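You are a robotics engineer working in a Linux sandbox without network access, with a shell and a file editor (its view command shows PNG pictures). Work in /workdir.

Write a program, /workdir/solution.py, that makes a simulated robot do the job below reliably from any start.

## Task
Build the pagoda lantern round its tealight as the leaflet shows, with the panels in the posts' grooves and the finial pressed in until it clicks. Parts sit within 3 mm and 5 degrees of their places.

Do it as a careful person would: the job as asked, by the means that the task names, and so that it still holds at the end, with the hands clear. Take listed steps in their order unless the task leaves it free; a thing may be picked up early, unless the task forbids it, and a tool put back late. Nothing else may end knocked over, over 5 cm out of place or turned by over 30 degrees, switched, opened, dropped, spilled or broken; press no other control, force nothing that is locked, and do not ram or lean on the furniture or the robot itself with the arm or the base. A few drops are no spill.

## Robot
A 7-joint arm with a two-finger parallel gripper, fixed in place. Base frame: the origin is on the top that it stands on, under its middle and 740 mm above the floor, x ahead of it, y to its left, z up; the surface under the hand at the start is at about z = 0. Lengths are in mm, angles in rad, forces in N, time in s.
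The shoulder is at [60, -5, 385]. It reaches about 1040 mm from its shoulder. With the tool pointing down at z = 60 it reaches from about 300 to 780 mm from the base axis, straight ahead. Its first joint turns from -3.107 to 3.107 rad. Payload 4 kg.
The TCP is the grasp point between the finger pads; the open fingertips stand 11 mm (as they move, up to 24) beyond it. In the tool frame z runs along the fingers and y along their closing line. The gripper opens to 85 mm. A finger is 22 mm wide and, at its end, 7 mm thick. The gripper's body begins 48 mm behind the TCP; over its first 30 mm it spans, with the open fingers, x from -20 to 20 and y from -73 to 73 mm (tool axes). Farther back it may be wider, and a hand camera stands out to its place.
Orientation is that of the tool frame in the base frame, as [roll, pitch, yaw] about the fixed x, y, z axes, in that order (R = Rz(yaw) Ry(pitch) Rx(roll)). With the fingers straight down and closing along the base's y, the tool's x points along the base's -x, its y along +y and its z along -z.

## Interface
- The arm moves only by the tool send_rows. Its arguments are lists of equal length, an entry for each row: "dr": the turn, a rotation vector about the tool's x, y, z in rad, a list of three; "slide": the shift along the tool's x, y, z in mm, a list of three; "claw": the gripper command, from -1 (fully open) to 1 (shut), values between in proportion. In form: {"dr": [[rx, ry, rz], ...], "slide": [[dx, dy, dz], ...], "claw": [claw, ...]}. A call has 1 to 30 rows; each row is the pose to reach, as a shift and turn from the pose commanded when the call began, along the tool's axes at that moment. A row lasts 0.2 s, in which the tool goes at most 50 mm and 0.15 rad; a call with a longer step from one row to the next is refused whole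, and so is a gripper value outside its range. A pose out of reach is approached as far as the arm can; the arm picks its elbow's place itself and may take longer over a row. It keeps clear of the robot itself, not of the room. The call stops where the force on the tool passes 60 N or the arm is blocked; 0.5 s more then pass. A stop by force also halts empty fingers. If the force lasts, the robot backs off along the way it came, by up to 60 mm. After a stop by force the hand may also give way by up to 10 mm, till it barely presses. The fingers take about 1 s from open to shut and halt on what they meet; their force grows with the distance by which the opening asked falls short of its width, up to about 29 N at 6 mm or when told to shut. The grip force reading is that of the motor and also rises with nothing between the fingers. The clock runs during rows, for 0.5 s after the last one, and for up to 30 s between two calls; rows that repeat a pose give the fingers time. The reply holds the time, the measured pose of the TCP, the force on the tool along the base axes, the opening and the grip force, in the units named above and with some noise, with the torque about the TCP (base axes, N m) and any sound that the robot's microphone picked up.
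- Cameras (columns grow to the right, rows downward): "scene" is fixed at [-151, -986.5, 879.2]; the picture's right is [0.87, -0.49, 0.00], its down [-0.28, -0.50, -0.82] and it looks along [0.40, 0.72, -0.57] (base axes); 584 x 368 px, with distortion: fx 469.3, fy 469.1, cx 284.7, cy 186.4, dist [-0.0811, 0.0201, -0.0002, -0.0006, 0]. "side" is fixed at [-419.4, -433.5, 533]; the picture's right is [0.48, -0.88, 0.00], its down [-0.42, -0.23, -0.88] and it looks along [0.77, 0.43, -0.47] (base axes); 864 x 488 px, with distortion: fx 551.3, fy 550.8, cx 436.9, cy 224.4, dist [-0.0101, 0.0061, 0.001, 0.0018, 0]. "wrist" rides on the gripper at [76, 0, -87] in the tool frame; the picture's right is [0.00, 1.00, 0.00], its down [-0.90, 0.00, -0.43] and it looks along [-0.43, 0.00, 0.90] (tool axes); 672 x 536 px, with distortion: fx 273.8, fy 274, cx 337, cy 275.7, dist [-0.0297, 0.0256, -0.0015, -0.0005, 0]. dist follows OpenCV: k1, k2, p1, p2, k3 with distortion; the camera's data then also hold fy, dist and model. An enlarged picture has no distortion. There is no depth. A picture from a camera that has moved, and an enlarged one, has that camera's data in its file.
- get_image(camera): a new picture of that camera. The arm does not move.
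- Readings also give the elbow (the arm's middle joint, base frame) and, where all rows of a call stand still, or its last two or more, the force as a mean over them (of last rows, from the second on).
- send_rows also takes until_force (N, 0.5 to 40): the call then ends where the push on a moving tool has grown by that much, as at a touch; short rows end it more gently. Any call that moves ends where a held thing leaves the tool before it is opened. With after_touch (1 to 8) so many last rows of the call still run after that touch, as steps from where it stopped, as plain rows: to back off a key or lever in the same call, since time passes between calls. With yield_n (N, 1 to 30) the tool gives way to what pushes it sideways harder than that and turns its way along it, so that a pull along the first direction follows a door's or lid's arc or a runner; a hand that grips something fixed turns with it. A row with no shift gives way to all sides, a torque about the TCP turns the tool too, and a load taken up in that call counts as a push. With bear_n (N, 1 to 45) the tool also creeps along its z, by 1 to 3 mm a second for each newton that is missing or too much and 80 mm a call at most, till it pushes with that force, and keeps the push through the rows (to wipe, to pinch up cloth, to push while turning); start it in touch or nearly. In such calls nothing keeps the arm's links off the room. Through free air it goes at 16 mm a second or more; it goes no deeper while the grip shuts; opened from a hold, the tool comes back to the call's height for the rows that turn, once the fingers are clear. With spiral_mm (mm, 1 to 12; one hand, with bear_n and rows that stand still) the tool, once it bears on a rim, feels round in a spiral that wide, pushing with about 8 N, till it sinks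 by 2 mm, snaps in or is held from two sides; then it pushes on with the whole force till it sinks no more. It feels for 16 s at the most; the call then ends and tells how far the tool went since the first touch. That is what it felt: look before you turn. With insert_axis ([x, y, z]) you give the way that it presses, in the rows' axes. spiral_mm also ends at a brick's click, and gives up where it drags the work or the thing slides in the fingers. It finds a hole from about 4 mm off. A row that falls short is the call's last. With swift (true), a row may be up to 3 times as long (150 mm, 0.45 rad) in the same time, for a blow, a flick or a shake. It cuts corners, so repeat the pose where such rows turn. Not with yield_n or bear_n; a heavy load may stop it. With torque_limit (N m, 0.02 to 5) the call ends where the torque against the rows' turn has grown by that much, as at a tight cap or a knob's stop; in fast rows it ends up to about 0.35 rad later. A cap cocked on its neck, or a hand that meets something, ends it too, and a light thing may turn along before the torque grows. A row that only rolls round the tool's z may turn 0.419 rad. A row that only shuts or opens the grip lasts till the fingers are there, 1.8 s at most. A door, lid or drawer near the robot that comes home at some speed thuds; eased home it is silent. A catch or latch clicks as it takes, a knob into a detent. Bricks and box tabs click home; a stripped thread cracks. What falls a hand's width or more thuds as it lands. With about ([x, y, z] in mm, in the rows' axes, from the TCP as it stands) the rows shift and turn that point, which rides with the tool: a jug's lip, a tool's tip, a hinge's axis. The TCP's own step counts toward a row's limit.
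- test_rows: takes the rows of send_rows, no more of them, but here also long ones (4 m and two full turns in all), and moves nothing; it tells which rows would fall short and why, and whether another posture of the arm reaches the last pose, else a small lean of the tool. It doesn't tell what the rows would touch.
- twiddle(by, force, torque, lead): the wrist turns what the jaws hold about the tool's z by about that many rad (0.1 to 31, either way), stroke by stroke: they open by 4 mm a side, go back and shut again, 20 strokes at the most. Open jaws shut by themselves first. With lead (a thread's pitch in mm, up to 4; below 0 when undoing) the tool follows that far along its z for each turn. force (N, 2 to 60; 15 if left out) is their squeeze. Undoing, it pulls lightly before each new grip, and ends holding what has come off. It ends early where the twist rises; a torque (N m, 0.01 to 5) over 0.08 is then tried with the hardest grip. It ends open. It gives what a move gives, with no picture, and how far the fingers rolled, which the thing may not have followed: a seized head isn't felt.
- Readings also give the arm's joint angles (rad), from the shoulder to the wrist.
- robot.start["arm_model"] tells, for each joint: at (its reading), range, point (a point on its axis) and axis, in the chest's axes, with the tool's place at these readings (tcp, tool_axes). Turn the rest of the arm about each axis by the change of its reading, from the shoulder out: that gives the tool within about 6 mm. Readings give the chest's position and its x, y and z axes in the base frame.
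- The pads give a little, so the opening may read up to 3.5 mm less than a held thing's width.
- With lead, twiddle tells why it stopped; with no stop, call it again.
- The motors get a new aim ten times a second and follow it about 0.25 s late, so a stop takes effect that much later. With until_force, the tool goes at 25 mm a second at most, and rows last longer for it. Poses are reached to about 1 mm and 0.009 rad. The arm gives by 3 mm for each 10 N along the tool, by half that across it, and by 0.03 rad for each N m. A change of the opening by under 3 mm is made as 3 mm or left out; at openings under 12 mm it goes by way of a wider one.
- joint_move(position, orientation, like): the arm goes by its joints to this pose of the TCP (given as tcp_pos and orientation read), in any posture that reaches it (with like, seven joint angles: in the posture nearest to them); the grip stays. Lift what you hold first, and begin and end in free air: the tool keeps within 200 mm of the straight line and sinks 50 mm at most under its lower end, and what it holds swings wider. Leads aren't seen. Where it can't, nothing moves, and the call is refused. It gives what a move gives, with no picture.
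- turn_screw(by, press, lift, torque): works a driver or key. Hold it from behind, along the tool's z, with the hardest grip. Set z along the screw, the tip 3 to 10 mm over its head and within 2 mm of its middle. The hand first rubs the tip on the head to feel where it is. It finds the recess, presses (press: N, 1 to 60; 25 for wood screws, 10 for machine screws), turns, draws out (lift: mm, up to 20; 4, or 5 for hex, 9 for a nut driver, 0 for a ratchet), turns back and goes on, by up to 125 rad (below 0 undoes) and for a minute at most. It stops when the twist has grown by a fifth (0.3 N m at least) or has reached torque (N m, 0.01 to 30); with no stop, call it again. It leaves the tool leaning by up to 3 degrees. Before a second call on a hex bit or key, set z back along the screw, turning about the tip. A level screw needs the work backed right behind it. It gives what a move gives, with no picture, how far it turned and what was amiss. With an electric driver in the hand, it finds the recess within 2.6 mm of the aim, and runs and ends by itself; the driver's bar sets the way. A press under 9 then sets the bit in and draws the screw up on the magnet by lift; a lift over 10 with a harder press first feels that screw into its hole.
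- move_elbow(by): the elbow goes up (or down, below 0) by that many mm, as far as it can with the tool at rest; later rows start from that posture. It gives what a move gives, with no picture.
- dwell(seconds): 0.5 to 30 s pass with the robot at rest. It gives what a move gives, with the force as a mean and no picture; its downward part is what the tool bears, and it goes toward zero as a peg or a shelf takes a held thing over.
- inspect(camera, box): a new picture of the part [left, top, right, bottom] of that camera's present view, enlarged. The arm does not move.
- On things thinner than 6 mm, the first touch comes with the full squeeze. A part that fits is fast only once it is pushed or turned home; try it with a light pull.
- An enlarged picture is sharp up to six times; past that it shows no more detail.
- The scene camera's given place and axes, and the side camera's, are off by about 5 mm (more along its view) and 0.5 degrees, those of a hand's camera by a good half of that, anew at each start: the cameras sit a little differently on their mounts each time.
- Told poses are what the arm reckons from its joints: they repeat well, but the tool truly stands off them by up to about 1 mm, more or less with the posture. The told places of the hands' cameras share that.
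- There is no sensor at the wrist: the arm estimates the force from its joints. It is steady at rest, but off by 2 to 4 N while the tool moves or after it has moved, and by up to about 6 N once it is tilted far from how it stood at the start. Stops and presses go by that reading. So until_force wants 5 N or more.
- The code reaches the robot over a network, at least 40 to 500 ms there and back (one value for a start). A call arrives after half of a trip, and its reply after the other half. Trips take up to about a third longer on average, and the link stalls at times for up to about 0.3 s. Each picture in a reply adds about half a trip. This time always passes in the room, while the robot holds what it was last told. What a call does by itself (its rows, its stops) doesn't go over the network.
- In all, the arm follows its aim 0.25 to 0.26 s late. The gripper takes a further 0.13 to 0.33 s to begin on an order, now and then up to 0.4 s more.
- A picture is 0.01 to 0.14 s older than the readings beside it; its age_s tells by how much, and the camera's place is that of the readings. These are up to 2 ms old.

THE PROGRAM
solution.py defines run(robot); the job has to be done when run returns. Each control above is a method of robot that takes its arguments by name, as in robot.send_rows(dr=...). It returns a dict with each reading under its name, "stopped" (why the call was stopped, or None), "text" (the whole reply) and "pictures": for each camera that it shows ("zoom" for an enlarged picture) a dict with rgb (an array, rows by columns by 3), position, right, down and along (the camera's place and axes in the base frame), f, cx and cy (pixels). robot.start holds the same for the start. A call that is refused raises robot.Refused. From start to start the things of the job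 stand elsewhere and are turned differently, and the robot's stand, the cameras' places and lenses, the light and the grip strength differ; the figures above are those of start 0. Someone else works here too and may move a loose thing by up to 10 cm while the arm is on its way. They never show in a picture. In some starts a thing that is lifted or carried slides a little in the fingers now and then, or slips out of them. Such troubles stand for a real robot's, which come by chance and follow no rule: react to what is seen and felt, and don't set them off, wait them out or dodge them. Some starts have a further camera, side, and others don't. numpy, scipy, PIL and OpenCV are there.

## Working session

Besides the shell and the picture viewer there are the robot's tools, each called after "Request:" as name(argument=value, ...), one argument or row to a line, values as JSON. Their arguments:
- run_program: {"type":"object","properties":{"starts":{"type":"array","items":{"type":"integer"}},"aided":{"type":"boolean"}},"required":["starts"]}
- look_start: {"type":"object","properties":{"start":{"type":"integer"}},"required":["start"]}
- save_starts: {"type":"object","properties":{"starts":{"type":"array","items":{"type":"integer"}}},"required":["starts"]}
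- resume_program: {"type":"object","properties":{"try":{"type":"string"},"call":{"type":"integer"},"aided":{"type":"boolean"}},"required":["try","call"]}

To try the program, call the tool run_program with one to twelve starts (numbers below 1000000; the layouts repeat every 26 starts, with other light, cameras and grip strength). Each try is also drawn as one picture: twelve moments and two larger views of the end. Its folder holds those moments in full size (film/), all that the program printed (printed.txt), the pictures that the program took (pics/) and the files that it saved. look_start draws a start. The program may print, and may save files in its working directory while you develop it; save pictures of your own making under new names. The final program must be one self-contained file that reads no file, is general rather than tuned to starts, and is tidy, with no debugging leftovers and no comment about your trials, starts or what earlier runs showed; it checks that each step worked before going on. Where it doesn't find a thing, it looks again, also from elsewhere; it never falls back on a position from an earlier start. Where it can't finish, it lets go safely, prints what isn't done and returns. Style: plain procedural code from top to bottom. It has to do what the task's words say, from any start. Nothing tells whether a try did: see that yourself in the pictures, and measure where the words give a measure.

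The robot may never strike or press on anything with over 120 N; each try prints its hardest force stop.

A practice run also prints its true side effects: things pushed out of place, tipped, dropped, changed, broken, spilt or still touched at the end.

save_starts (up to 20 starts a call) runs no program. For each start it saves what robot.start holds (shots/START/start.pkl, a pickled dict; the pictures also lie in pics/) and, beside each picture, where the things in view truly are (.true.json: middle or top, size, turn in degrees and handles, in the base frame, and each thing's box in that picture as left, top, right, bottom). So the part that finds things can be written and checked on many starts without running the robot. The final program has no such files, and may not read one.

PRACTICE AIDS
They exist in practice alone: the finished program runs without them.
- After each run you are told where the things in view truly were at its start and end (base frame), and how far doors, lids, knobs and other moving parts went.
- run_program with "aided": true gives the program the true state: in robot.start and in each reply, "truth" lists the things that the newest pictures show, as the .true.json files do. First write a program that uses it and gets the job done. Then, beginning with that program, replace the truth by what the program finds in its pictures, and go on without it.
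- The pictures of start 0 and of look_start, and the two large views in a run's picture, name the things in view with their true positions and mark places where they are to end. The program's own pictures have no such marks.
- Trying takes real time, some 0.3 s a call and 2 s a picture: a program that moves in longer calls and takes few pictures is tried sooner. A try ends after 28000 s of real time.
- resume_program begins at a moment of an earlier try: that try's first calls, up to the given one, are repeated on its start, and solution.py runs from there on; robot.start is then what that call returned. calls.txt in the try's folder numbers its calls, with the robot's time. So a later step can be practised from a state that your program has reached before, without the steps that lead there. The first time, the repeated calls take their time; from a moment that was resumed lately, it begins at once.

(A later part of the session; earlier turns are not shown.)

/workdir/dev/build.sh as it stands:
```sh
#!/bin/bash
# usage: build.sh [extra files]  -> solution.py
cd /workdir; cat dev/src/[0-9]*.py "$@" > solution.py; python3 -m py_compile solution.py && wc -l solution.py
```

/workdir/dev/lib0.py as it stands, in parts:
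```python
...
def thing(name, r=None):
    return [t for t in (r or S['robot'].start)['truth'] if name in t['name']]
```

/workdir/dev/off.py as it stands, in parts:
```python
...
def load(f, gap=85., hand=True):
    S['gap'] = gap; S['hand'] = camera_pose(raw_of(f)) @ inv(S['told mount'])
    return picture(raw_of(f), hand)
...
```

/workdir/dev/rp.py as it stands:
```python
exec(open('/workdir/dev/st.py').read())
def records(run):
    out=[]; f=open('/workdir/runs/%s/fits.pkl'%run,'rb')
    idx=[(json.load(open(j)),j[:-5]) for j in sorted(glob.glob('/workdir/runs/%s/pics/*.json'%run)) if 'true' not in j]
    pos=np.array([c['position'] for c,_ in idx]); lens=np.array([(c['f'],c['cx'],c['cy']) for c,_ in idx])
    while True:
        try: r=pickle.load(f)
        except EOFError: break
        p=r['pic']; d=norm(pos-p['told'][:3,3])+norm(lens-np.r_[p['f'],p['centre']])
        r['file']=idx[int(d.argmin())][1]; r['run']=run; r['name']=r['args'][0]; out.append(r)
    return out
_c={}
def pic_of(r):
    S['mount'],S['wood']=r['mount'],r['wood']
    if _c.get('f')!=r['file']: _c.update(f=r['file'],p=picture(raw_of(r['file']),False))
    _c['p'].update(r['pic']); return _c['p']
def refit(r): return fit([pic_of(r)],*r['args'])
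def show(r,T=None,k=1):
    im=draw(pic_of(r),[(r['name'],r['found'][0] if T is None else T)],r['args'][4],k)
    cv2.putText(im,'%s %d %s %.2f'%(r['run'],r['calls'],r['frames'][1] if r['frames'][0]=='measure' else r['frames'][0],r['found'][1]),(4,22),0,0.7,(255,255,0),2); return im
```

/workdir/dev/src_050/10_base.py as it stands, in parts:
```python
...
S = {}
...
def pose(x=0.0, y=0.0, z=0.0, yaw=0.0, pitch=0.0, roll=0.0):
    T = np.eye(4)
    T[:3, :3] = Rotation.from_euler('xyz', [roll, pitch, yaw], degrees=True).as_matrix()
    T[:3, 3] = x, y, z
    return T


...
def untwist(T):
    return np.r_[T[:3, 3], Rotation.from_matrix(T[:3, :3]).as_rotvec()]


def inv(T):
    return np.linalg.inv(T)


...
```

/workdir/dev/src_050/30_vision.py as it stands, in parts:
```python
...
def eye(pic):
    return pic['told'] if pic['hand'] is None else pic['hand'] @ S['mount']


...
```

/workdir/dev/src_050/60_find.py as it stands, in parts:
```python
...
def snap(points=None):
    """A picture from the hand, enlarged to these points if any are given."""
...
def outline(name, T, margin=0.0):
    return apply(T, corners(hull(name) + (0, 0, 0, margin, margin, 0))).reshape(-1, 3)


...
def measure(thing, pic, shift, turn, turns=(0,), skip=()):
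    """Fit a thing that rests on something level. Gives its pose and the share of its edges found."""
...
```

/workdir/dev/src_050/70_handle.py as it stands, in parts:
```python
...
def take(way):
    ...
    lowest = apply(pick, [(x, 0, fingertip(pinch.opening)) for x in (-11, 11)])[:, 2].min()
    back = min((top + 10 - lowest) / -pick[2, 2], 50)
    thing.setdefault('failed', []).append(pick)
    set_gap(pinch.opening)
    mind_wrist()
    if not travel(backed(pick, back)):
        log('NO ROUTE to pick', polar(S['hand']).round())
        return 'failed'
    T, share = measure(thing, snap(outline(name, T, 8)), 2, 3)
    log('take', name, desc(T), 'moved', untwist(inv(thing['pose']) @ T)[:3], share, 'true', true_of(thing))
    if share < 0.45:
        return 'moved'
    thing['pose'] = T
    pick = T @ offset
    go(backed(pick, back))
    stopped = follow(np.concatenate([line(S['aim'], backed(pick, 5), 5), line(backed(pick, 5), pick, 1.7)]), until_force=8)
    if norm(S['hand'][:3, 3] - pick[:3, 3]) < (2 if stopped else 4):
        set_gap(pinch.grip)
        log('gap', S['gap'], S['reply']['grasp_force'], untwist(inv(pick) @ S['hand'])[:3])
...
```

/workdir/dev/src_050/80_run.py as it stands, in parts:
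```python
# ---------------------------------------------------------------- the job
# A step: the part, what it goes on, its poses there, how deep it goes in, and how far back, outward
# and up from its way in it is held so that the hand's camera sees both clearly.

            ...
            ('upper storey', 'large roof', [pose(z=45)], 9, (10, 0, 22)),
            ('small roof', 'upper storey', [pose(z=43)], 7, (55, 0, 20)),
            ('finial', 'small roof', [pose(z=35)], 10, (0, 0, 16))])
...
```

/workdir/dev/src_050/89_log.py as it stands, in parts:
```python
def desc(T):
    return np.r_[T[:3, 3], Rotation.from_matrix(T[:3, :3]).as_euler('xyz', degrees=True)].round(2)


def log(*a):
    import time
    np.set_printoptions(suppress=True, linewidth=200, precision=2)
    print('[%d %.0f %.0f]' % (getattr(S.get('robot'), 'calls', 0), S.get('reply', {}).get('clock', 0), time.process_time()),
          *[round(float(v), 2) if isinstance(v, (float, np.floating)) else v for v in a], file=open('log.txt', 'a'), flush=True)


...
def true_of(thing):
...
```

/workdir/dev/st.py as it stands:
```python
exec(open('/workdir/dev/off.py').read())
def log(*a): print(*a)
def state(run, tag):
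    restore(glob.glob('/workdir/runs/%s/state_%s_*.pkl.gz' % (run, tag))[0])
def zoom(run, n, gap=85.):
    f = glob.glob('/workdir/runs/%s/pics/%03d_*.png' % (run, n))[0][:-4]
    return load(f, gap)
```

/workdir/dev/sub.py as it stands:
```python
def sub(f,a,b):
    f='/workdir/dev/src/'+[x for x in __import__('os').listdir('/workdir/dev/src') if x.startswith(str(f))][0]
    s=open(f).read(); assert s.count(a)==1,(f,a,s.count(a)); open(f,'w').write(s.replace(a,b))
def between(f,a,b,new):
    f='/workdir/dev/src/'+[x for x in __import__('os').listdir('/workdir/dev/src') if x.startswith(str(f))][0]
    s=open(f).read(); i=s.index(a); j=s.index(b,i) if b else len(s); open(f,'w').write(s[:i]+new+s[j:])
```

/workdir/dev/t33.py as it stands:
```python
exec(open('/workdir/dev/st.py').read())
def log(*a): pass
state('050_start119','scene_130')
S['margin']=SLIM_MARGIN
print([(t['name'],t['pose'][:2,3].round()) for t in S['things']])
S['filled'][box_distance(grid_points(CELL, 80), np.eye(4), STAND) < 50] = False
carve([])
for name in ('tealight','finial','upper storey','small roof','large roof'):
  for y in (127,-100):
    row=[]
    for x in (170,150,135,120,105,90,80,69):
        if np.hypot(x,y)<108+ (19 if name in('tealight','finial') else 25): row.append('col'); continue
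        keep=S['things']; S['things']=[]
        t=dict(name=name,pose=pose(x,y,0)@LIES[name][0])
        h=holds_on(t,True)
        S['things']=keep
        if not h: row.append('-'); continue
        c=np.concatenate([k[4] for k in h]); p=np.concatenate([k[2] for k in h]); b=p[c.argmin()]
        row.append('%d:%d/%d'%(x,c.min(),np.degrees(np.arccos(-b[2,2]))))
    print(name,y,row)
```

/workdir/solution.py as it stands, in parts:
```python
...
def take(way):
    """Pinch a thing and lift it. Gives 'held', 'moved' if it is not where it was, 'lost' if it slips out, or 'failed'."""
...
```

```bash
cd /workdir; sed -i "s#state('050_start119','scene_130')#restore('/workdir/runs/050_start119/state_1_99.pkl.gz')#" dev/t33.py; python3 dev/t33.py 2>&1 | cut -c1-400
cat > dev/t34.py <<'EOF'
import glob,json,numpy as np
rng=np.random.default_rng(0)
size={'battery tealight':19,'brass finial':15,'upper storey':25,'small roof':56,'large roof':84,'lantern plinth':75}
res={n:[] for n in size}
for s in range(26):
    things={}
    for g in glob.glob(f'/workdir/shots/{s}/pics/*.true.json'):
        d=json.load(open(g))
        for t in (d if isinstance(d,list) else d.get('things',d.get('truth',[]))): things[t['name']]=t
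    for n,r in size.items():
        if n not in things: continue
        c=np.array(things[n]['centre'][:2]); a=rng.uniform(0,2*np.pi,4000); d=rng.uniform(55,100,4000)
        p=c+d[:,None]*np.c_[np.cos(a),np.sin(a)]
        ok=np.hypot(*p.T)>108+r+5
        for m,q in size.items():
            if m!=n and m in things: ok&=np.hypot(*(p-things[m]['centre'][:2]).T)>r+q+5
        p=p[ok]
        depth=np.minimum(108-abs(p[:,0]-12),177-abs(p[:,1]-43))
        if len(p): res[n].append([(depth>k).mean() for k in (-30,-15,0,15,30,45)])
for n in res: print(n,len(res[n]),(100*np.mean(res[n],axis=0)).round(1))
EOF
python3 dev/t34.py
```

```text
[('plinth', array([357., 182.])), ('large roof', array([ 223., -125.])), ('small roof', array([ 159., -329.])), ('panel', array([265., 536.])), ('panel', array([265., 426.])), ('panel', array([184., 536.])), ('panel', array([185., 424.])), ('post', array([347., 388.])), ('post', array([345., 551.])), ('post', array([345., 497.])), ('post', array([345., 443.])), ('upper storey', array([211.,  18.])
tealight 127 ['170:10/34', '150:12/39', '135:13/39', '120:22/51', '-', '-', '-', '-']
tealight -100 ['170:11/34', '150:12/39', '135:13/45', '120:22/51', '-', '-', '-', 'col']
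finial 127 ['170:11/34', '150:12/39', '135:12/39', '120:19/45', '105:29/51', '-', '-', '-']
finial -100 ['170:12/39', '150:12/39', '135:13/39', '120:19/45', '105:29/51', '-', '-', 'col']
upper storey 127 ['170:10/34', '150:12/39', '135:12/39', '120:26/58', '-', '-', '-', '-']
upper storey -100 ['170:12/39', '150:12/39', '135:12/39', '120:26/58', '-', '-', 'col', 'col']
small roof 127 ['170:10/34', '150:11/34', '135:15/39', '-', '-', '-', '-', '-']
small roof -100 ['170:11/34', '150:12/39', '135:15/39', '-', '-', '-', 'col', 'col']
large roof 127 ['170:10/34', '150:11/34', '135:27/64', '-', '-', '-', '-', '-']
large roof -100 ['170:10/34', '150:12/39', '135:27/64', '-', '-', '-', 'col', 'col']
battery tealight 26 [4.5 2.9 1.8 1.  0.6 0.3]
brass finial 26 [3.2 2.  1.3 0.8 0.4 0.1]
upper storey 25 [7.9 5.  3.1 1.8 1.  0.5]
small roof 26 [1.5 0.4 0.  0.  0.  0. ]
large roof 26 [2.1 0.5 0.1 0.  0.  0. ]
lantern plinth 26 [2.6 1.5 0.7 0.2 0.  0. ]
```

```bash
cd /workdir; cat > /tmp/e.py <<'EOF'
exec(open('/workdir/dev/sub.py').read())
sub('80', "('small roof', 'upper storey', [pose(z=43)], 7, (55, 0, 20))", "('small roof', 'large roof', [pose(z=88.5)], 7, (55, 0, 20))")
sub('80', "# A step: the part, what it goes on, its poses there, how deep it goes in, and how far back, outward\n# and up from its way in it is held so that the hand's camera sees both clearly.",
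 "# A step: the part, the part below that shows its place best, its poses in that one's frame, how deep it\n# goes in, and how far back, outward and up from its way in it is held so that the hand's camera sees both.")
sub('70', """    T, share = measure(thing, snap(outline(name, T, 8)), 2, 3)
    log('take', name, desc(T), 'moved', untwist(inv(thing['pose']) @ T)[:3], share, 'true', true_of(thing))
""", """    pic = snap(outline(name, T, 8))
    T, share = measure(thing, pic, 2, 3)
    log('take', name, desc(T), 'moved', untwist(inv(thing['pose']) @ T)[:3], share, 'true', true_of(thing))
    if share < 0.65:
        turned, better = measure(thing, pic, 4, 6, (-30, -15, 15, 30))
        log('TURNED', desc(turned), better)
        if better > max(share + 0.15, 0.65):
            thing['pose'], thing['failed'] = turned, []
            return 'failed'
""")
EOF
python3 /tmp/e.py; cat > dev/t35.py <<'EOF'
import sys
exec(open('/workdir/dev/rp.py').read())
S.update(held=None,things=[]); S['told mount']=np.eye(4)
for run,c in (('048_start110',450),('045_start84',327),('050_start118',367),('036_start58',329),('045_start85',299),('048_start114',282),('046_start91',110),('050_start119',120)):
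    try: r=[r for r in records(run) if r['calls']==c][0]
    except Exception as e: print(run,e); continue
    t=dict(name=r['name'],pose=r['args'][1]); p=pic_of(r)
    a=measure(t,p,2,3); b=measure(t,p,4,6,(-30,-15,15,30))
    print(run,r['name'],desc(a[0]),round(a[1],2),desc(b[0]),round(b[1],2))
EOF
python3 dev/t35.py
```

```text
048_start110 finial [ 312.08 -324.68   16.98 -179.85   74.87  117.41] 0.53 [ 306.7  -329.12   17.23  179.99   74.81  136.67] 0.78
045_start84 finial [ 316.22 -322.73   16.18 -179.79   75.04   88.93] 0.3 [ 305.54 -325.43   17.09 -179.96   74.45  106.57] 0.81
050_start118 finial [ 297.11 -249.71   16.45 -179.99   75.06   30.11] 0.44 [ 299.37 -258.13   16.67  179.88   74.62    5.6 ] 0.75
036_start58 finial [ 319.6  -320.22   16.03 -179.8    75.11   86.73] 0.26 [ 306.55 -322.2    17.66 -179.87   74.42  103.2 ] 0.79
045_start85 small roof [ 412.7  -443.04    1.82   -0.06    0.02   69.21] 0.2 [ 411.63 -439.6     1.47   -0.04   -0.02   76.97] 0.25
048_start114 upper storey [ 279.77 -325.91    0.8    -0.      0.02   50.48] 0.01 [ 279.66 -325.26    0.83   -0.      0.02   17.77] 0.03
046_start91 tealight [ 506.48 -179.52    0.35    0.03   -0.03   -0.  ] 0.0 [ 506.5  -179.57    0.35    0.03   -0.03  -30.  ] 0.0
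050_start119 tealight [137.51 174.79  -0.13  -0.02  -0.01  -0.  ] 0.07 [137.47 174.78  -0.15  -0.02  -0.01  30.  ] 0.07
```

```bash
cd /workdir; dev/build.sh && python3 -m py_compile solution.py && cp solution.py dev/good_051.py
```

```text
2143 solution.py
```

Request:
run_program(
  starts=[128,129,132,133,136,137,141,143,144,145,148,150],
)

```text
start 128: the program ran to its end; ended at 978 s after 368 calls; force stops 0; side effects: none; picture: runs/051_start128/film.png
truly, at the start (base frame, mm): lantern plinth middle [512.0, 59.0, 12.0], turned -162.0 degrees; battery tealight middle [345.0, -34.0, 17.0], turned 2.0 degrees; grooved post middle [570.0, -351.0, 66.0], turned 135.0 degrees; fretwork panel middle [672.0, -227.0, 57.0], turned 135.0 degrees; grooved post middle [532.0, -313.0, 66.0], turned 135.0 degrees; fretwork panel middle [593.0, -148.0, 57.0], turned 135.0 degrees; grooved post middle [494.0, -274.0, 66.0], turned 135.0 degrees; fretwork panel middle [616.0, -284.0, 57.0], turned 135.0 degrees; grooved post middle [455.0, -236.0, 66.0], turned 135.0 degrees; fretwork panel middle [537.0, -204.0, 57.0], turned 135.0 degrees; large roof middle [203.0, 227.0, 27.0], turned 134.0 degrees; upper storey middle [200.0, -105.0, 25.0], turned -170.0 degrees; small roof middle [103.0, 431.0, 23.0], turned 106.0 degrees; brass finial middle [304.0, 151.0, 10.0], turned -117.0 degrees
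truly, at the end (base frame, mm): lantern plinth middle [512.0, 59.0, 12.0], turned -162.0 degrees; battery tealight middle [512.0, 59.0, 35.0], turned 20.0 degrees; grooved post middle [540.0, 114.0, 66.0], turned -162.0 degrees; fretwork panel middle [471.0, 45.0, 73.0], turned 108.0 degrees; grooved post middle [484.0, 3.0, 66.0], turned -162.0 degrees; fretwork panel middle [555.0, 72.0, 73.0], turned 108.0 degrees; grooved post middle [457.0, 87.0, 66.0], turned -161.0 degrees; fretwork panel middle [498.0, 101.0, 73.0], turned -162.0 degrees; grooved post middle [568.0, 31.0, 66.0], turned -162.0 degrees; fretwork panel middle [526.0, 17.0, 73.0], turned -162.0 degrees; large roof middle [513.0, 60.0, 144.0], turned -162.0 degrees; upper storey middle [513.0, 60.0, 187.0], turned 108.0 degrees; small roof middle [513.0, 60.0, 228.0], turned 19.0 degrees; brass finial middle [513.0, 60.0, 264.0], turned 123.0 degrees
The lantern is built and the finial clicked.

start 129: the program ran to its end; ended at 863 s after 382 calls; force stops 0; side effects: none; picture: runs/051_start129/film.png
truly, at the start (base frame, mm): lantern plinth middle [271.0, 291.0, 12.0], turned -66.0 degrees; battery tealight middle [274.0, -126.0, 17.0], turned 172.0 degrees; grooved post middle [345.0, 651.0, 66.0], turned -90.0 degrees; fretwork panel middle [185.0, 636.0, 57.0], turned -90.0 degrees; grooved post middle [345.0, 597.0, 66.0], turned -90.0 degrees; fretwork panel middle [185.0, 524.0, 57.0], turned -90.0 degrees; grooved post middle [345.0, 543.0, 66.0], turned -90.0 degrees; fretwork panel middle [265.0, 636.0, 57.0], turned -90.0 degrees; grooved post middle [345.0, 489.0, 66.0], turned -90.0 degrees; fretwork panel middle [265.0, 524.0, 57.0], turned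 -90.0 degrees; large roof middle [200.0, -1.0, 27.0], turned -91.0 degrees; upper storey middle [404.0, 42.0, 25.0], turned 110.0 degrees; small roof middle [138.0, -237.0, 23.0], turned -80.0 degrees; brass finial middle [309.0, 152.0, 10.0], turned -146.0 degrees
truly, at the end (base frame, mm): lantern plinth middle [271.0, 291.0, 12.0], turned -66.0 degrees; battery tealight middle [271.0, 291.0, 35.0], turned -119.0 degrees; grooved post middle [248.0, 233.0, 66.0], turned 114.0 degrees; fretwork panel middle [231.0, 273.0, 73.0], turned -66.0 degrees; grooved post middle [213.0, 313.0, 66.0], turned 114.0 degrees; fretwork panel middle [253.0, 331.0, 73.0], turned -156.0 degrees; grooved post middle [329.0, 269.0, 66.0], turned -156.0 degrees; fretwork panel middle [311.0, 309.0, 73.0], turned -66.0 degrees; grooved post middle [293.0, 349.0, 66.0], turned -156.0 degrees; fretwork panel middle [289.0, 250.0, 73.0], turned -156.0 degrees; large roof middle [270.0, 291.0, 144.0], turned -66.0 degrees; upper storey middle [270.0, 290.0, 187.0], turned 114.0 degrees; small roof middle [270.0, 290.0, 228.0], turned 24.0 degrees; brass finial middle [270.0, 290.0, 264.0], turned -7.0 degrees
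The lantern is built and the finial clicked.

start 132: the program ran to its end; ended at 882 s after 354 calls; force stops 0; side effects: none; picture: runs/051_start132/film.png
truly, at the start (base frame, mm): lantern plinth middle [348.0, 153.0, 12.0], turned -79.0 degrees; battery tealight middle [165.0, -152.0, 17.0], turned 157.0 degrees; grooved post middle [704.0, 287.0, 66.0], turned -135.0 degrees; fretwork panel middle [581.0, 390.0, 57.0], turned -135.0 degrees; grooved post middle [666.0, 249.0, 66.0], turned -135.0 degrees; fretwork panel middle [501.0, 310.0, 57.0], turned -135.0 degrees; grooved post middle [628.0, 211.0, 66.0], turned -135.0 degrees; fretwork panel middle [637.0, 333.0, 57.0], turned -135.0 degrees; grooved post middle [590.0, 173.0, 66.0], turned -135.0 degrees; fretwork panel middle [558.0, 254.0, 57.0], turned -135.0 degrees; large roof middle [426.0, -51.0, 27.0], turned 50.0 degrees; upper storey middle [208.0, -428.0, 25.0], turned -38.0 degrees; small roof middle [4.0, -290.0, 23.0], turned -13.0 degrees; brass finial middle [178.0, -368.0, 10.0], turned 174.0 degrees
truly, at the end (base frame, mm): lantern plinth middle [348.0, 153.0, 12.0], turned -79.0 degrees; battery tealight middle [349.0, 153.0, 35.0], turned -125.0 degrees; grooved post middle [314.0, 101.0, 66.0], turned 101.0 degrees; fretwork panel middle [392.0, 162.0, 73.0], turned -79.0 degrees; grooved post middle [297.0, 188.0, 66.0], turned 100.0 degrees; fretwork panel middle [340.0, 196.0, 73.0], turned -169.0 degrees; grooved post middle [383.0, 205.0, 66.0], turned 101.0 degrees; fretwork panel middle [305.0, 145.0, 73.0], turned -79.0 degrees; grooved post middle [400.0, 118.0, 66.0], turned 100.0 degrees; fretwork panel middle [357.0, 109.0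, 73.0], turned -169.0 degrees; large roof middle [348.0, 153.0, 144.0], turned 101.0 degrees; upper storey middle [348.0, 153.0, 187.0], turned 11.0 degrees; small roof middle [348.0, 153.0, 228.0], turned 11.0 degrees; brass finial middle [348.0, 153.0, 264.0], turned -95.0 degrees
The lantern is built and the finial clicked.

start 133: the program ran to its end; ended at 792 s after 346 calls; force stops 0; side effects: none; picture: runs/051_start133/film.png
truly, at the start (base frame, mm): lantern plinth middle [428.0, 20.0, 12.0], turned 180.0 degrees; battery tealight middle [133.0, -457.0, 17.0], turned -46.0 degrees; grooved post middle [704.0, 216.0, 66.0], turned -135.0 degrees; fretwork panel middle [581.0, 319.0, 57.0], turned -135.0 degrees; grooved post middle [666.0, 178.0, 66.0], turned -135.0 degrees; fretwork panel middle [501.0, 240.0, 57.0], turned -135.0 degrees; grooved post middle [628.0, 140.0, 66.0], turned -135.0 degrees; fretwork panel middle [637.0, 262.0, 57.0], turned -135.0 degrees; grooved post middle [590.0, 102.0, 66.0], turned -135.0 degrees; fretwork panel middle [558.0, 183.0, 57.0], turned -135.0 degrees; large roof middle [152.0, -187.0, 27.0], turned -131.0 degrees; upper storey middle [361.0, -139.0, 25.0], turned -124.0 degrees; small roof middle [37.0, -332.0, 23.0], turned -38.0 degrees; brass finial middle [206.0, -277.0, 10.0], turned 39.0 degrees; leaflet middle [760.0, -32.0, 133.0], turned -139.0 degrees
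truly, at the end (base frame, mm): lantern plinth middle [428.0, 20.0, 12.0], turned 180.0 degrees; battery tealight middle [428.0, 20.0, 35.0], turned 22.0 degrees; grooved post middle [472.0, -24.0, 66.0], turned 90.0 degrees; fretwork panel middle [473.0, 20.0, 73.0], turned -90.0 degrees; grooved post middle [473.0, 64.0, 66.0], turned 180.0 degrees; fretwork panel middle [384.0, 21.0, 73.0], turned -90.0 degrees; grooved post middle [384.0, 64.0, 66.0], turned 179.0 degrees; fretwork panel middle [428.0, -24.0, 73.0], turned 180.0 degrees; grooved post middle [385.0, -24.0, 66.0], turned -180.0 degrees; fretwork panel middle [428.0, 64.0, 73.0], turned 180.0 degrees; large roof middle [428.0, 20.0, 144.0], turned -90.0 degrees; upper storey middle [427.0, 20.0, 187.0], turned -90.0 degrees; small roof middle [427.0, 19.0, 228.0], turned 90.0 degrees; brass finial middle [427.0, 19.0, 264.0], turned -45.0 degrees
The lantern is built and the finial clicked.

start 136: the program ran to its end; ended at 990 s after 448 calls; force stops 0; side effects: none; picture: runs/051_start136/film.png
truly, at the start (base frame, mm): lantern plinth middle [348.0, 103.0, 12.0], turned 5.0 degrees; battery tealight middle [394.0, -322.0, 17.0], turned -29.0 degrees; grooved post middle [704.0, 216.0, 66.0], turned -135.0 degrees; fretwork panel middle [581.0, 319.0, 57.0], turned -135.0 degrees; grooved post middle [666.0, 178.0, 66.0], turned -135.0 degrees; fretwork panel middle [501.0, 240.0, 57.0], turned -135.0 degrees; grooved post middle [628.0, 140.0, 66.0], turned -135.0 degrees; fretwork panel middle [637.0, 262.0, 57.0], turned -135.0 degrees; grooved post middle [590.0, 102.0, 66.0], turned -135.0 degrees; fretwork panel middle [558.0, 183.0, 57.0], turned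 -135.0 degrees; large roof middle [125.0, -218.0, 27.0], turned -127.0 degrees; upper storey middle [251.0, -50.0, 25.0], turned -121.0 degrees; small roof middle [29.0, -402.0, 23.0], turned 55.0 degrees; brass finial middle [243.0, -337.0, 10.0], turned 7.0 degrees; leaflet middle [783.0, -75.0, 133.0], turned -129.0 degrees
truly, at the end (base frame, mm): lantern plinth middle [348.0, 103.0, 12.0], turned 5.0 degrees; battery tealight middle [349.0, 104.0, 35.0], turned 43.0 degrees; grooved post middle [300.0, 143.0, 66.0], turned -174.0 degrees; fretwork panel middle [353.0, 59.0, 73.0], turned -174.0 degrees; grooved post middle [397.0, 64.0, 66.0], turned -175.0 degrees; fretwork panel middle [393.0, 108.0, 73.0], turned -84.0 degrees; grooved post middle [309.0, 55.0, 66.0], turned -175.0 degrees; fretwork panel middle [344.0, 148.0, 73.0], turned -175.0 degrees; grooved post middle [388.0, 151.0, 66.0], turned -174.0 degrees; fretwork panel middle [305.0, 100.0, 73.0], turned -84.0 degrees; large roof middle [349.0, 104.0, 144.0], turned -84.0 degrees; upper storey middle [349.0, 104.0, 187.0], turned -84.0 degrees; small roof middle [349.0, 104.0, 228.0], turned 6.0 degrees; brass finial middle [349.0, 104.0, 264.0], turned 75.0 degrees
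The lantern is built and the finial clicked.

start 137: the program ran to its end; ended at 911 s after 350 calls; force stops 0; side effects: none; picture: runs/051_start137/film.png
truly, at the start (base frame, mm): lantern plinth middle [320.0, 136.0, 12.0], turned -164.0 degrees; battery tealight middle [537.0, -82.0, 17.0], turned 12.0 degrees; grooved post middle [345.0, 451.0, 66.0], turned -90.0 degrees; fretwork panel middle [185.0, 436.0, 57.0], turned -90.0 degrees; grooved post middle [345.0, 397.0, 66.0], turned -90.0 degrees; fretwork panel middle [185.0, 324.0, 57.0], turned -90.0 degrees; grooved post middle [345.0, 343.0, 66.0], turned -90.0 degrees; fretwork panel middle [265.0, 436.0, 57.0], turned -90.0 degrees; grooved post middle [345.0, 289.0, 66.0], turned -90.0 degrees; fretwork panel middle [265.0, 324.0, 57.0], turned -90.0 degrees; large roof middle [138.0, -227.0, 27.0], turned -53.0 degrees; upper storey middle [329.0, -170.0, 25.0], turned 64.0 degrees; small roof middle [414.0, -445.0, 23.0], turned -105.0 degrees; brass finial middle [432.0, -93.0, 10.0], turned 16.0 degrees; leaflet middle [551.0, 366.0, 133.0], turned -92.0 degrees
truly, at the end (base frame, mm): lantern plinth middle [320.0, 136.0, 12.0], turned -164.0 degrees; battery tealight middle [321.0, 135.0, 35.0], turned 163.0 degrees; grooved post middle [266.0, 165.0, 66.0], turned -164.0 degrees; fretwork panel middle [363.0, 148.0, 73.0], turned -74.0 degrees; grooved post middle [350.0, 190.0, 66.0], turned -74.0 degrees; fretwork panel middle [332.0, 93.0, 73.0], turned -164.0 degrees; grooved post middle [375.0, 106.0, 66.0], turned -74.0 degrees; fretwork panel middle [278.0, 123.0, 73.0], turned -74.0 degrees; grooved post middle [291.0, 81.0, 66.0], turned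 -163.0 degrees; fretwork panel middle [307.0, 177.0, 73.0], turned -164.0 degrees; large roof middle [321.0, 135.0, 144.0], turned 16.0 degrees; upper storey middle [321.0, 135.0, 187.0], turned -164.0 degrees; small roof middle [321.0, 134.0, 228.0], turned -74.0 degrees; brass finial middle [321.0, 134.0, 264.0], turned 92.0 degrees; leaflet middle [551.0, 366.0, 133.0], turned -92.0 degrees
The lantern is built and the finial clicked.

start 141: the program ran to its end; ended at 1035 s after 474 calls; force stops 0; side effects: none; picture: runs/051_start141/film.png
truly, at the start (base frame, mm): lantern plinth middle [39.0, 294.0, 12.0], turned 49.0 degrees; battery tealight middle [258.0, 230.0, 17.0], turned 2.0 degrees; grooved post middle [245.0, 601.0, 66.0], turned -90.0 degrees; fretwork panel middle [85.0, 586.0, 57.0], turned -90.0 degrees; grooved post middle [245.0, 547.0, 66.0], turned -90.0 degrees; fretwork panel middle [85.0, 474.0, 57.0], turned -90.0 degrees; grooved post middle [245.0, 493.0, 66.0], turned -90.0 degrees; fretwork panel middle [165.0, 586.0, 57.0], turned -90.0 degrees; grooved post middle [245.0, 439.0, 66.0], turned -90.0 degrees; fretwork panel middle [165.0, 474.0, 57.0], turned -90.0 degrees; large roof middle [408.0, 87.0, 27.0], turned -93.0 degrees; upper storey middle [159.0, 107.0, 25.0], turned -177.0 degrees; small roof middle [65.0, -270.0, 23.0], turned -112.0 degrees; brass finial middle [243.0, 186.0, 10.0], turned 142.0 degrees; leaflet middle [490.0, 423.0, 133.0], turned -92.0 degrees
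truly, at the end (base frame, mm): lantern plinth middle [134.0, 292.0, 12.0], turned 48.0 degrees; battery tealight middle [134.0, 292.0, 35.0], turned 73.0 degrees; grooved post middle [196.0, 295.0, 66.0], turned -132.0 degrees; fretwork panel middle [101.0, 321.0, 73.0], turned -132.0 degrees; grooved post middle [137.0, 229.0, 66.0], turned -132.0 degrees; fretwork panel middle [163.0, 325.0, 73.0], turned -42.0 degrees; grooved post middle [71.0, 288.0, 66.0], turned 48.0 degrees; fretwork panel middle [167.0, 262.0, 73.0], turned -132.0 degrees; grooved post middle [131.0, 354.0, 66.0], turned -132.0 degrees; fretwork panel middle [104.0, 259.0, 73.0], turned -42.0 degrees; large roof middle [134.0, 292.0, 144.0], turned -42.0 degrees; upper storey middle [135.0, 292.0, 187.0], turned -132.0 degrees; small roof middle [135.0, 292.0, 228.0], turned 48.0 degrees; brass finial middle [135.0, 292.0, 264.0], turned -1.0 degrees
The lantern is built and the finial clicked.

start 143: the program ran to its end; ended at 901 s after 363 calls; force stops 0; side effects: none; picture: runs/051_start143/film.png
truly, at the start (base frame, mm): lantern plinth middle [466.0, 44.0, 12.0], turned 54.0 degrees; battery tealight middle [507.0, -180.0, 17.0], turned -105.0 degrees; grooved post middle [704.0, 216.0, 66.0], turned -135.0 degrees; fretwork panel middle [581.0, 319.0, 57.0], turned -135.0 degrees; grooved post middle [666.0, 178.0, 66.0], turned -135.0 degrees; fretwork panel middle [501.0, 240.0, 57.0], turned -135.0 degrees; grooved post middle [628.0, 140.0, 66.0], turned -135.0 degrees; fretwork panel middle [637.0, 262.0, 57.0], turned -135.0 degrees; grooved post middle [590.0, 102.0, 66.0], turned -135.0 degrees; fretwork panel middle [558.0, 183.0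, 57.0], turned -135.0 degrees; large roof middle [280.0, -105.0, 27.0], turned 132.0 degrees; upper storey middle [82.0, -401.0, 25.0], turned -32.0 degrees; small roof middle [-4.0, -288.0, 23.0], turned -173.0 degrees; brass finial middle [319.0, -271.0, 10.0], turned -152.0 degrees; leaflet middle [811.0, 116.0, 133.0], turned -136.0 degrees
truly, at the end (base frame, mm): lantern plinth middle [466.0, 44.0, 12.0], turned 54.0 degrees; battery tealight middle [466.0, 44.0, 35.0], turned -73.0 degrees; grooved post middle [476.0, -17.0, 66.0], turned 54.0 degrees; fretwork panel middle [491.0, 79.0, 73.0], turned 144.0 degrees; grooved post middle [456.0, 106.0, 66.0], turned 143.0 degrees; fretwork panel middle [502.0, 18.0, 73.0], turned -126.0 degrees; grooved post middle [405.0, 34.0, 66.0], turned 54.0 degrees; fretwork panel middle [440.0, 8.0, 73.0], turned 144.0 degrees; grooved post middle [528.0, 54.0, 66.0], turned 54.0 degrees; fretwork panel middle [431.0, 70.0, 73.0], turned -126.0 degrees; large roof middle [467.0, 44.0, 144.0], turned 144.0 degrees; upper storey middle [468.0, 45.0, 187.0], turned -36.0 degrees; small roof middle [468.0, 45.0, 228.0], turned 144.0 degrees; brass finial middle [468.0, 45.0, 264.0], turned -140.0 degrees
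The lantern is built and the finial clicked.

start 144: the program ran to its end; ended at 1381 s after 615 calls; force stops 0; side effects: none; picture: runs/051_start144/film.png
truly, at the start (base frame, mm): lantern plinth middle [159.0, 333.0, 12.0], turned -4.0 degrees; battery tealight middle [225.0, -45.0, 17.0], turned -158.0 degrees; grooved post middle [345.0, 651.0, 66.0], turned -90.0 degrees; fretwork panel middle [185.0, 636.0, 57.0], turned -90.0 degrees; grooved post middle [345.0, 597.0, 66.0], turned -90.0 degrees; fretwork panel middle [185.0, 524.0, 57.0], turned -90.0 degrees; grooved post middle [345.0, 543.0, 66.0], turned -90.0 degrees; fretwork panel middle [265.0, 636.0, 57.0], turned -90.0 degrees; grooved post middle [345.0, 489.0, 66.0], turned -90.0 degrees; fretwork panel middle [265.0, 524.0, 57.0], turned -90.0 degrees; large roof middle [513.0, 175.0, 27.0], turned 168.0 degrees; upper storey middle [558.0, 33.0, 25.0], turned 79.0 degrees; small roof middle [195.0, -232.0, 23.0], turned -75.0 degrees; brass finial middle [327.0, -271.0, 10.0], turned -125.0 degrees
truly, at the end (base frame, mm): lantern plinth middle [159.0, 333.0, 12.0], turned -4.0 degrees; battery tealight middle [159.0, 333.0, 35.0], turned 18.0 degrees; grooved post middle [112.0, 292.0, 66.0], turned 176.0 degrees; fretwork panel middle [163.0, 377.0, 73.0], turned 176.0 degrees; grooved post middle [206.0, 374.0, 66.0], turned -94.0 degrees; fretwork panel middle [203.0, 330.0, 73.0], turned -94.0 degrees; grooved post middle [200.0, 285.0, 66.0], turned -94.0 degrees; fretwork panel middle [156.0, 288.0, 73.0], turned 176.0 degrees; grooved post middle [118.0, 380.0, 66.0], turned -94.0 degrees; fretwork panel middle [115.0, 336.0, 73.0], turned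 -94.0 degrees; large roof middle [159.0, 333.0, 144.0], turned -94.0 degrees; upper storey middle [158.0, 334.0, 187.0], turned 176.0 degrees; small roof middle [158.0, 333.0, 228.0], turned 176.0 degrees; brass finial middle [266.0, 357.0, 10.0], turned -50.0 degrees
Not done: not in place: finial

start 145: the program ran to its end; ended at 976 s after 423 calls; force stops 0; side effects: none; picture: runs/051_start145/film.png
truly, at the start (base frame, mm): lantern plinth middle [356.0, 182.0, 12.0], turned -46.0 degrees; battery tealight middle [137.0, 176.0, 17.0], turned -94.0 degrees; grooved post middle [345.0, 551.0, 66.0], turned -90.0 degrees; fretwork panel middle [185.0, 536.0, 57.0], turned -90.0 degrees; grooved post middle [345.0, 497.0, 66.0], turned -90.0 degrees; fretwork panel middle [185.0, 424.0, 57.0], turned -90.0 degrees; grooved post middle [345.0, 443.0, 66.0], turned -90.0 degrees; fretwork panel middle [265.0, 536.0, 57.0], turned -90.0 degrees; grooved post middle [345.0, 389.0, 66.0], turned -90.0 degrees; fretwork panel middle [265.0, 424.0, 57.0], turned -90.0 degrees; large roof middle [223.0, -125.0, 27.0], turned -89.0 degrees; upper storey middle [211.0, 18.0, 25.0], turned -43.0 degrees; small roof middle [159.0, -329.0, 23.0], turned -114.0 degrees; brass finial middle [334.0, -286.0, 10.0], turned 112.0 degrees; leaflet middle [614.0, 449.0, 133.0], turned -91.0 degrees
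truly, at the end (base frame, mm): lantern plinth middle [357.0, 182.0, 12.0], turned -46.0 degrees; battery tealight middle [356.0, 182.0, 35.0], turned 41.0 degrees; grooved post middle [357.0, 244.0, 66.0], turned -136.0 degrees; fretwork panel middle [325.0, 213.0, 73.0], turned -135.0 degrees; grooved post middle [419.0, 181.0, 66.0], turned -136.0 degrees; fretwork panel middle [387.0, 150.0, 73.0], turned -135.0 degrees; grooved post middle [356.0, 119.0, 66.0], turned -136.0 degrees; fretwork panel middle [325.0, 150.0, 73.0], turned 134.0 degrees; grooved post middle [295.0, 182.0, 66.0], turned -136.0 degrees; fretwork panel middle [388.0, 212.0, 73.0], turned 134.0 degrees; large roof middle [356.0, 182.0, 144.0], turned -46.0 degrees; upper storey middle [356.0, 181.0, 187.0], turned 44.0 degrees; small roof middle [356.0, 181.0, 228.0], turned 44.0 degrees; brass finial middle [356.0, 181.0, 264.0], turned 151.0 degrees
The lantern is built and the finial clicked.

start 148: the program ran to its end; ended at 860 s after 378 calls; force stops 0; side effects: none; picture: runs/051_start148/film.png
truly, at the start (base frame, mm): lantern plinth middle [358.0, -9.0, 12.0], turned 88.0 degrees; battery tealight middle [416.0, -126.0, 17.0], turned -18.0 degrees; grooved post middle [345.0, 351.0, 66.0], turned -90.0 degrees; fretwork panel middle [185.0, 336.0, 57.0], turned -90.0 degrees; grooved post middle [345.0, 297.0, 66.0], turned -90.0 degrees; fretwork panel middle [185.0, 224.0, 57.0], turned -90.0 degrees; grooved post middle [345.0, 243.0, 66.0], turned -90.0 degrees; fretwork panel middle [265.0, 336.0, 57.0], turned -90.0 degrees; grooved post middle [345.0, 189.0, 66.0], turned -90.0 degrees; fretwork panel middle [265.0, 224.0, 57.0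], turned -90.0 degrees; large roof middle [118.0, -244.0, 27.0], turned -93.0 degrees; upper storey middle [530.0, -296.0, 25.0], turned -82.0 degrees; small roof middle [259.0, -507.0, 23.0], turned 31.0 degrees; brass finial middle [272.0, -168.0, 10.0], turned -122.0 degrees
truly, at the end (base frame, mm): lantern plinth middle [358.0, -9.0, 12.0], turned 88.0 degrees; battery tealight middle [359.0, -10.0, 35.0], turned 2.0 degrees; grooved post middle [401.0, -55.0, 66.0], turned 88.0 degrees; fretwork panel middle [361.0, 35.0, 73.0], turned 177.0 degrees; grooved post middle [316.0, 37.0, 66.0], turned 88.0 degrees; fretwork panel middle [314.0, -7.0, 73.0], turned -93.0 degrees; grooved post middle [312.0, -51.0, 66.0], turned 88.0 degrees; fretwork panel middle [356.0, -54.0, 73.0], turned 177.0 degrees; grooved post middle [404.0, 33.0, 66.0], turned 87.0 degrees; fretwork panel middle [402.0, -11.0, 73.0], turned -92.0 degrees; large roof middle [359.0, -10.0, 144.0], turned -2.0 degrees; upper storey middle [359.0, -9.0, 187.0], turned -92.0 degrees; small roof middle [359.0, -9.0, 228.0], turned 88.0 degrees; brass finial middle [359.0, -9.0, 264.0], turned -80.0 degrees
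The lantern is built and the finial clicked.

start 150: the program ran to its end; ended at 887 s after 397 calls; force stops 0; side effects: none; picture: runs/051_start150/film.png
truly, at the start (base frame, mm): lantern plinth middle [101.0, 375.0, 12.0], turned 169.0 degrees; battery tealight middle [334.0, -54.0, 17.0], turned 138.0 degrees; grooved post middle [345.0, 651.0, 66.0], turned -90.0 degrees; fretwork panel middle [185.0, 636.0, 57.0], turned -90.0 degrees; grooved post middle [345.0, 597.0, 66.0], turned -90.0 degrees; fretwork panel middle [185.0, 524.0, 57.0], turned -90.0 degrees; grooved post middle [345.0, 543.0, 66.0], turned -90.0 degrees; fretwork panel middle [265.0, 636.0, 57.0], turned -90.0 degrees; grooved post middle [345.0, 489.0, 66.0], turned -90.0 degrees; fretwork panel middle [265.0, 524.0, 57.0], turned -90.0 degrees; large roof middle [284.0, 156.0, 27.0], turned 17.0 degrees; upper storey middle [552.0, -73.0, 25.0], turned -161.0 degrees; small roof middle [143.0, -202.0, 23.0], turned -103.0 degrees; brass finial middle [470.0, 50.0, 10.0], turned -105.0 degrees
truly, at the end (base frame, mm): lantern plinth middle [101.0, 375.0, 12.0], turned 169.0 degrees; battery tealight middle [101.0, 375.0, 35.0], turned -117.0 degrees; grooved post middle [50.0, 340.0, 66.0], turned 168.0 degrees; fretwork panel middle [144.0, 366.0, 73.0], turned -101.0 degrees; grooved post middle [136.0, 324.0, 66.0], turned 169.0 degrees; fretwork panel middle [110.0, 419.0, 73.0], turned -11.0 degrees; grooved post middle [67.0, 427.0, 66.0], turned 169.0 degrees; fretwork panel middle [93.0, 332.0, 73.0], turned -11.0 degrees; grooved post middle [153.0, 410.0, 66.0], turned -101.0 degrees; fretwork panel middle [58.0, 384.0, 73.0], turned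 -101.0 degrees; large roof middle [100.0, 375.0, 144.0], turned 169.0 degrees; upper storey middle [100.0, 375.0, 187.0], turned -101.0 degrees; small roof middle [100.0, 376.0, 228.0], turned 79.0 degrees; brass finial middle [100.0, 376.0, 264.0], turned -47.0 degrees
The lantern is built and the finial clicked.
```

```bash
cd /workdir; sed -n '/placed small roof/,$p' runs/051_start144/log.txt | grep -v "lined up" | awk '!(/plan finial/ && p) {print} {p=/plan finial/}' | cut -c1-175 | head -120
```

```text
[366 810 69] placed small roof [ 0.19 -0.32  0.69  0.04 -0.3   0.08] 0.85 true None
[372 825 70] plan finial cost 63.47 pick [-49. 347.  28. -21.  19.  49.] place [ 71. 352. 293.  74.  20. 105.]
[376 836 71] take finial [ 350.15 -266.84   16.77  179.94   74.77    9.82] moved [-0.31  0.16 -0.94] 0.77 true None
[380 844 71] gap 22.1 38.9 [ 0.18  0.21 -0.36]
[383 848 72] held finial [-0.3  -0.08  0.26] [-0.   -0.09 -0.02] 0.7 [0.7  0.7  0.13 0.14 0.73]
[384 852 72] set down 0.68
[386 856 72] plan finial cost 43.05 pick [-52. 339.  27.  46.  -7. -98.] place [ 71. 352. 296.  57.  16. 105.]
[392 870 72] take finial [ 298.4  -252.06   16.89 -179.62   74.92   22.57] moved [-0.75  2.33  0.52] 0.55 true None
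[392 870 73] TURNED [ 299.62 -256.39   16.96 -179.84   74.53    9.75] 0.69
[396 880 73] gap 21.1 38.5 [ 0.16  0.03 -0.34]
[403 906 74] held finial [0.26 0.31 0.84] [0.02 0.2  0.01] 0.55 [0.55 0.52 0.41 0.3  0.6 ]
[403 906 74] base small roof [158.38 333.11 206.13  -0.47  -0.21 -94.18] [0.02 0.53 0.08] 0.7
[406 912 74]   lowered [-0.16  0.6   9.45] [ 0.02 -0.24  0.03] True [-1.5, -1.1, 2.0]
[406 912 74] MISSED finial 9.45 
[409 916 75] held finial [-0.38  0.06 -0.04] [-0.03  1.54  0.  ] 0.58 [0.62 0.51 0.5  0.3  0.7  0.58 0.65]
[409 916 75] base small roof [158.46 333.11 206.08  -0.61  -0.1  -94.18] [-0.    0.07 -0.05] 0.72
[412 923 75]   lowered [-0.28 -0.3  10.02] [-0.16 -0.12  0.02] True [-0.3, -0.6, 2.0]
[412 923 75] MISSED finial 10.02 
[415 927 76] held finial [-1.06 -0.23 -0.12] [-0.01  3.6  -0.01] 0.62 [0.59 0.5  0.56 0.27 0.59 0.62 0.58]
[415 927 76] base small roof [158.17 333.04 206.11  -0.65  -0.04 -94.16] [ 0.09 -0.28  0.03] 0.7
[418 934 76]   lowered [ 0.26 -0.01  9.81] [ 0.1  -0.16 -0.05] True [0.1, -1.0, 1.9]
[418 934 76] MISSED finial 9.81 
[421 938 77] held finial [0.92 0.18 0.18] [-0.09 -3.15  0.01] 0.73 [0.68 0.45 0.49 0.38 0.67 0.73 0.63]
[421 938 77] base small roof [157.91 332.94 205.92  -0.64  -0.04 -94.19] [ 0.12 -0.25 -0.19] 0.75
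[424 945 77]   lowered [-0.22 -0.28 10.49] [-0.01 -0.06 -0.03] True [0.3, -1.5, 3.5]
[424 945 77] MISSED finial 10.49 
[427 949 78] held finial [-0.87 -0.23 -0.01] [ 0.01  2.71 -0.  ] 0.69 [0.64 0.67 0.6  0.38 0.68 0.69 0.67]
[427 949 78] base small roof [157.76 333.08 205.84  -0.67  -0.03 -94.24] [-0.12 -0.16 -0.09] 0.74
[430 956 78]   lowered [ 0.67  0.33 10.13] [ 0.15 -0.13 -0.09] True [0.4, -1.2, 2.4]
[430 956 78] MISSED finial 10.13 
[433 960 79] held finial [-1.08  0.1   0.12] [-0.07  2.5   0.01] 0.6 [0.67 0.66 0.4  0.47 0.66 0.6  0.63]
[433 960 79] base small roof [157.67 333.09 205.69  -0.66  -0.04 -94.23] [-0.01 -0.09 -0.15] 0.8
[436 967 79]   lowered [ 0.38 -0.64  9.78] [-0.18 -0.1   0.24] True [-0.7, -0.6, 1.7]
[436 967 79] MISSED finial 9.78 
[440 972 80] held finial [0.25 0.06 0.12] [-0.03 -0.67  0.01] 0.65 [0.67 0.69 0.56 0.63 0.65 0.65 0.61]
[440 972 80] base small roof [157.5  332.85 205.76  -0.67  -0.03 -94.28] [ 0.25 -0.15  0.06] 0.77
[443 979 80]   lowered [-0.3   0.48 10.64] [ 0.17 -0.02 -0.29] True [-1.9, -0.2, 0.8]
[443 979 80] MISSED finial 10.64 
[446 982 81] held finial [-0.44 -0.01  0.25] [0.01 0.86 0.01] 0.62 [0.66 0.67 0.55 0.38 0.69 0.62 0.7 ]
[446 982 81] base small roof [157.46 333.14 205.79  -0.68  -0.03 -94.29] [-0.29 -0.06  0.03] 0.73
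[449 990 81]   lowered [-2.03 -0.03 10.42] [ 0.19 -0.17 -0.27] True [-1.6, -1.0, 1.5]
[449 990 81] MISSED finial 10.42 
[452 993 82] held finial [-0.31  0.03  0.24] [-0.01  0.69  0.01] 0.63 [0.65 0.56 0.58 0.53 0.68 0.63 0.69]
[452 993 82] base small roof [157.39 332.9  205.8   -0.68  -0.05 -94.29] [ 0.25 -0.05  0.01] 0.74
[455 1001 82]   lowered [1.6  0.03 9.97] [-0.09 -0.13 -0.31] True [-1.1, -0.4, 1.9]
[455 1001 82] MISSED finial 9.97 
[458 1004 83] held finial [-0.67 -0.21  0.18] [0.03 2.57 0.  ] 0.65 [0.65 0.63 0.44 0.54 0.62 0.65 0.68]
[458 1004 83] base small roof [157.4  333.   205.79  -0.66  -0.06 -94.27] [-0.1   0.01 -0.01] 0.75
[461 1012 83]   lowered [-3.35 -0.33 10.6 ] [0.07 0.03 0.13] True [-2.1, -2.2, 4.6]
[461 1012 83] MISSED finial 10.6 
[464 1015 84] held finial [-0.27  0.08  0.39] [-0.04  0.19  0.01] 0.67 [0.69 0.7  0.56 0.58 0.69 0.67 0.65]
[464 1015 84] base small roof [157.79 332.93 205.97  -0.66  -0.04 -94.29] [0.04 0.39 0.18] 0.72
[467 1022 84]   lowered [ 2.76 -0.17  9.48] [ 0.11 -0.28  0.13] True [-1.1, -1.3, 4.6]
[467 1022 84] MISSED finial 9.48 
[470 1026 85] held finial [-0.05  0.08  0.17] [-0.05  0.39  0.01] 0.63 [0.65 0.63 0.5  0.65 0.63 0.63 0.62]
[470 1026 86] base small roof [158.09 332.8  205.73  -0.66  -0.05 -94.27] [ 0.11  0.31 -0.24] 0.7
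[473 1033 86]   lowered [-0.3  -1.89 10.77] [-0.18 -0.07  0.05] True [-0.4, -2.8, 3.1]
[473 1033 86] MISSED finial 10.77 
[476 1037 86] held finial [-0.15 -0.18  0.28] [0.07 0.75 0.  ] 0.63 [0.65 0.62 0.56 0.5  0.66 0.63 0.63]
[476 1037 87] base small roof [158.   332.9  205.63  -0.63  -0.05 -94.24] [-0.09 -0.1  -0.1 ] 0.73
[479 1044 87]   lowered [-0.01  1.79 10.35] [ 0.18  0.25 -0.01] True [-1.6, 0.2, 2.6]
[479 1044 87] MISSED finial 10.35 
[483 1054 88] held finial [-0.03  0.15  1.17] [ 0.02 -0.13  0.  ] 0.69 [0.69 0.61 0.56 0.52 0.69]
[484 1057 88] set down 2.12
[489 1067 90] lantern [157.45 332.95 117.13  -0.14  -0.51 175.7 ] 0.62
[507 1108 94] examine finial [ 257.12  335.97 -112.5 ] -> [ 258.6   334.01   16.58  179.93   74.6  -106.14] 0.79
[507 1108 96] fallen finial [268.75 372.3   -0.08  58.38  13.04 -21.94] 0.52
[507 1108 97] fallen finial [ 259.13  334.55   17.13 -107.05   14.03  -18.63] 0.73
[507 1108 98] fallen finial [263.77 359.44  -8.83  14.53   3.13  -7.98] 0.65
[507 1108 99] fallen finial [ 264.76  344.3    29.47 -152.89    5.77   -6.69] 0.63
[507 1108 100] fallen finial [ 260.75  352.38   -9.87   -3.77   -9.43 -131.78] 0.6
[507 1108 101] fallen finial [ 269.59  352.63   29.57  167.29  -12.83 -131.47] 0.56
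[507 1108 102] fallen finial [254.62 339.16   0.02  54.38   4.26 144.36] 0.57
[507 1108 104] fallen finial [ 275.02  365.59   25.51 -131.33   -1.5   137.77] 0.55
[507 1108 104] FOUND finial [ 259.13  334.55   17.13 -107.05   14.03  -18.63] 106.52 0.73 [264.01 356.63  10.94] true None
[522 1149 108] examine finial [ 257.12  335.97 -112.5 ] -> [ 258.33  334.48   17.11  179.99   74.73 -106.74] 0.78
[522 1149 109] FOUND finial [264.01 356.63  10.94   0.     0.     0.  ] 0.0 0.0 [264.01 356.63  34.44] true None
[526 1158 109] survey [  50.  340.  380.  -11.   19. -150.]
[530 1166 110] survey [ -50.  341.  380.  -11.   19. -150.]
[532 1173 110] survey [-75. 470. 379.  -0. -22.   0.]
[534 1178 110] survey [  0. 470. 380.  -0. -22.  -0.]
[538 1186 110] survey [ 75. 469. 381.   0. -22.  -0.]
[540 1190 110] survey [ 50. 600. 380.  -0. -22.   0.]
[542 1193 111] survey [ 20. 601. 380.   0. -22.   0.]
[544 1197 111] survey [-20. 601. 379.  -0. -22.   0.]
[546 1200 111] survey [-50. 600. 380.  -0. -22.   0.]
[553 1216 115] examine finial [ 254.62  335.97 -112.5 ] -> [ 258.57  334.     16.51  179.96   74.73 -106.17] 0.81
[560 1234 119] examine finial [  70.38 -736.53  -67.5 ] -> [  72.9  -695.61   16.34  179.96   74.93   85.38] 0.27
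[561 1234 122] examine finial [  72.54 -691.34  -52.5 ] -> [  69.31 -663.38   16.12  180.     75.15   91.61] 0.3
[565 1254 124] survey [ -50.  340.  380.  -11.   19. -150.]
[567 1259 124] survey [  50.  340.  380.  -11.   19. -150.]
[571 1270 125] survey [ 75. 470. 380.   0. -22.  -0.]
[573 1276 125] survey [ -0. 471. 379.  -0. -22.   0.]
[577 1283 125] survey [-75. 469. 379.   0. -22.   0.]
[580 1288 125] survey [-50. 600. 379.  -0. -22.   0.]
[582 1291 126] survey [-20. 600. 380.  -0. -22.  -0.]
[584 1295 126] survey [ 20. 601. 379.  -0. -22.   0.]
[586 1299 126] survey [ 50. 600. 380.  -0. -22.  -0.]
[590 1306 130] examine finial [ 254.62  335.97 -112.5 ] -> [ 258.28  334.11   16.55  179.95   74.69 -106.07] 0.8
[596 1321 133] examine finial [  70.38 -736.53  -67.5 ] -> [  71.42 -735.81   16.31 -179.75   75.05  -88.12] 0.25
[597 1321 136] examine finial [  75.3  -697.84  -60.  ] -> [  72.75 -703.48   16.28  179.99   75.11  -84.88] 0.32
[614 1372 143] examine finial [ 257.12  335.97 -112.5 ] -> [ 258.34  334.3    17.04  179.97   74.64 -106.74] 0.78
[614 1372 144] FOUND finial [265.35 356.66  22.42   0.     0.     0.  ] 0.0 0.0 [265.35 356.66  45.92] true None
[615 1381 144] END rss 315
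```

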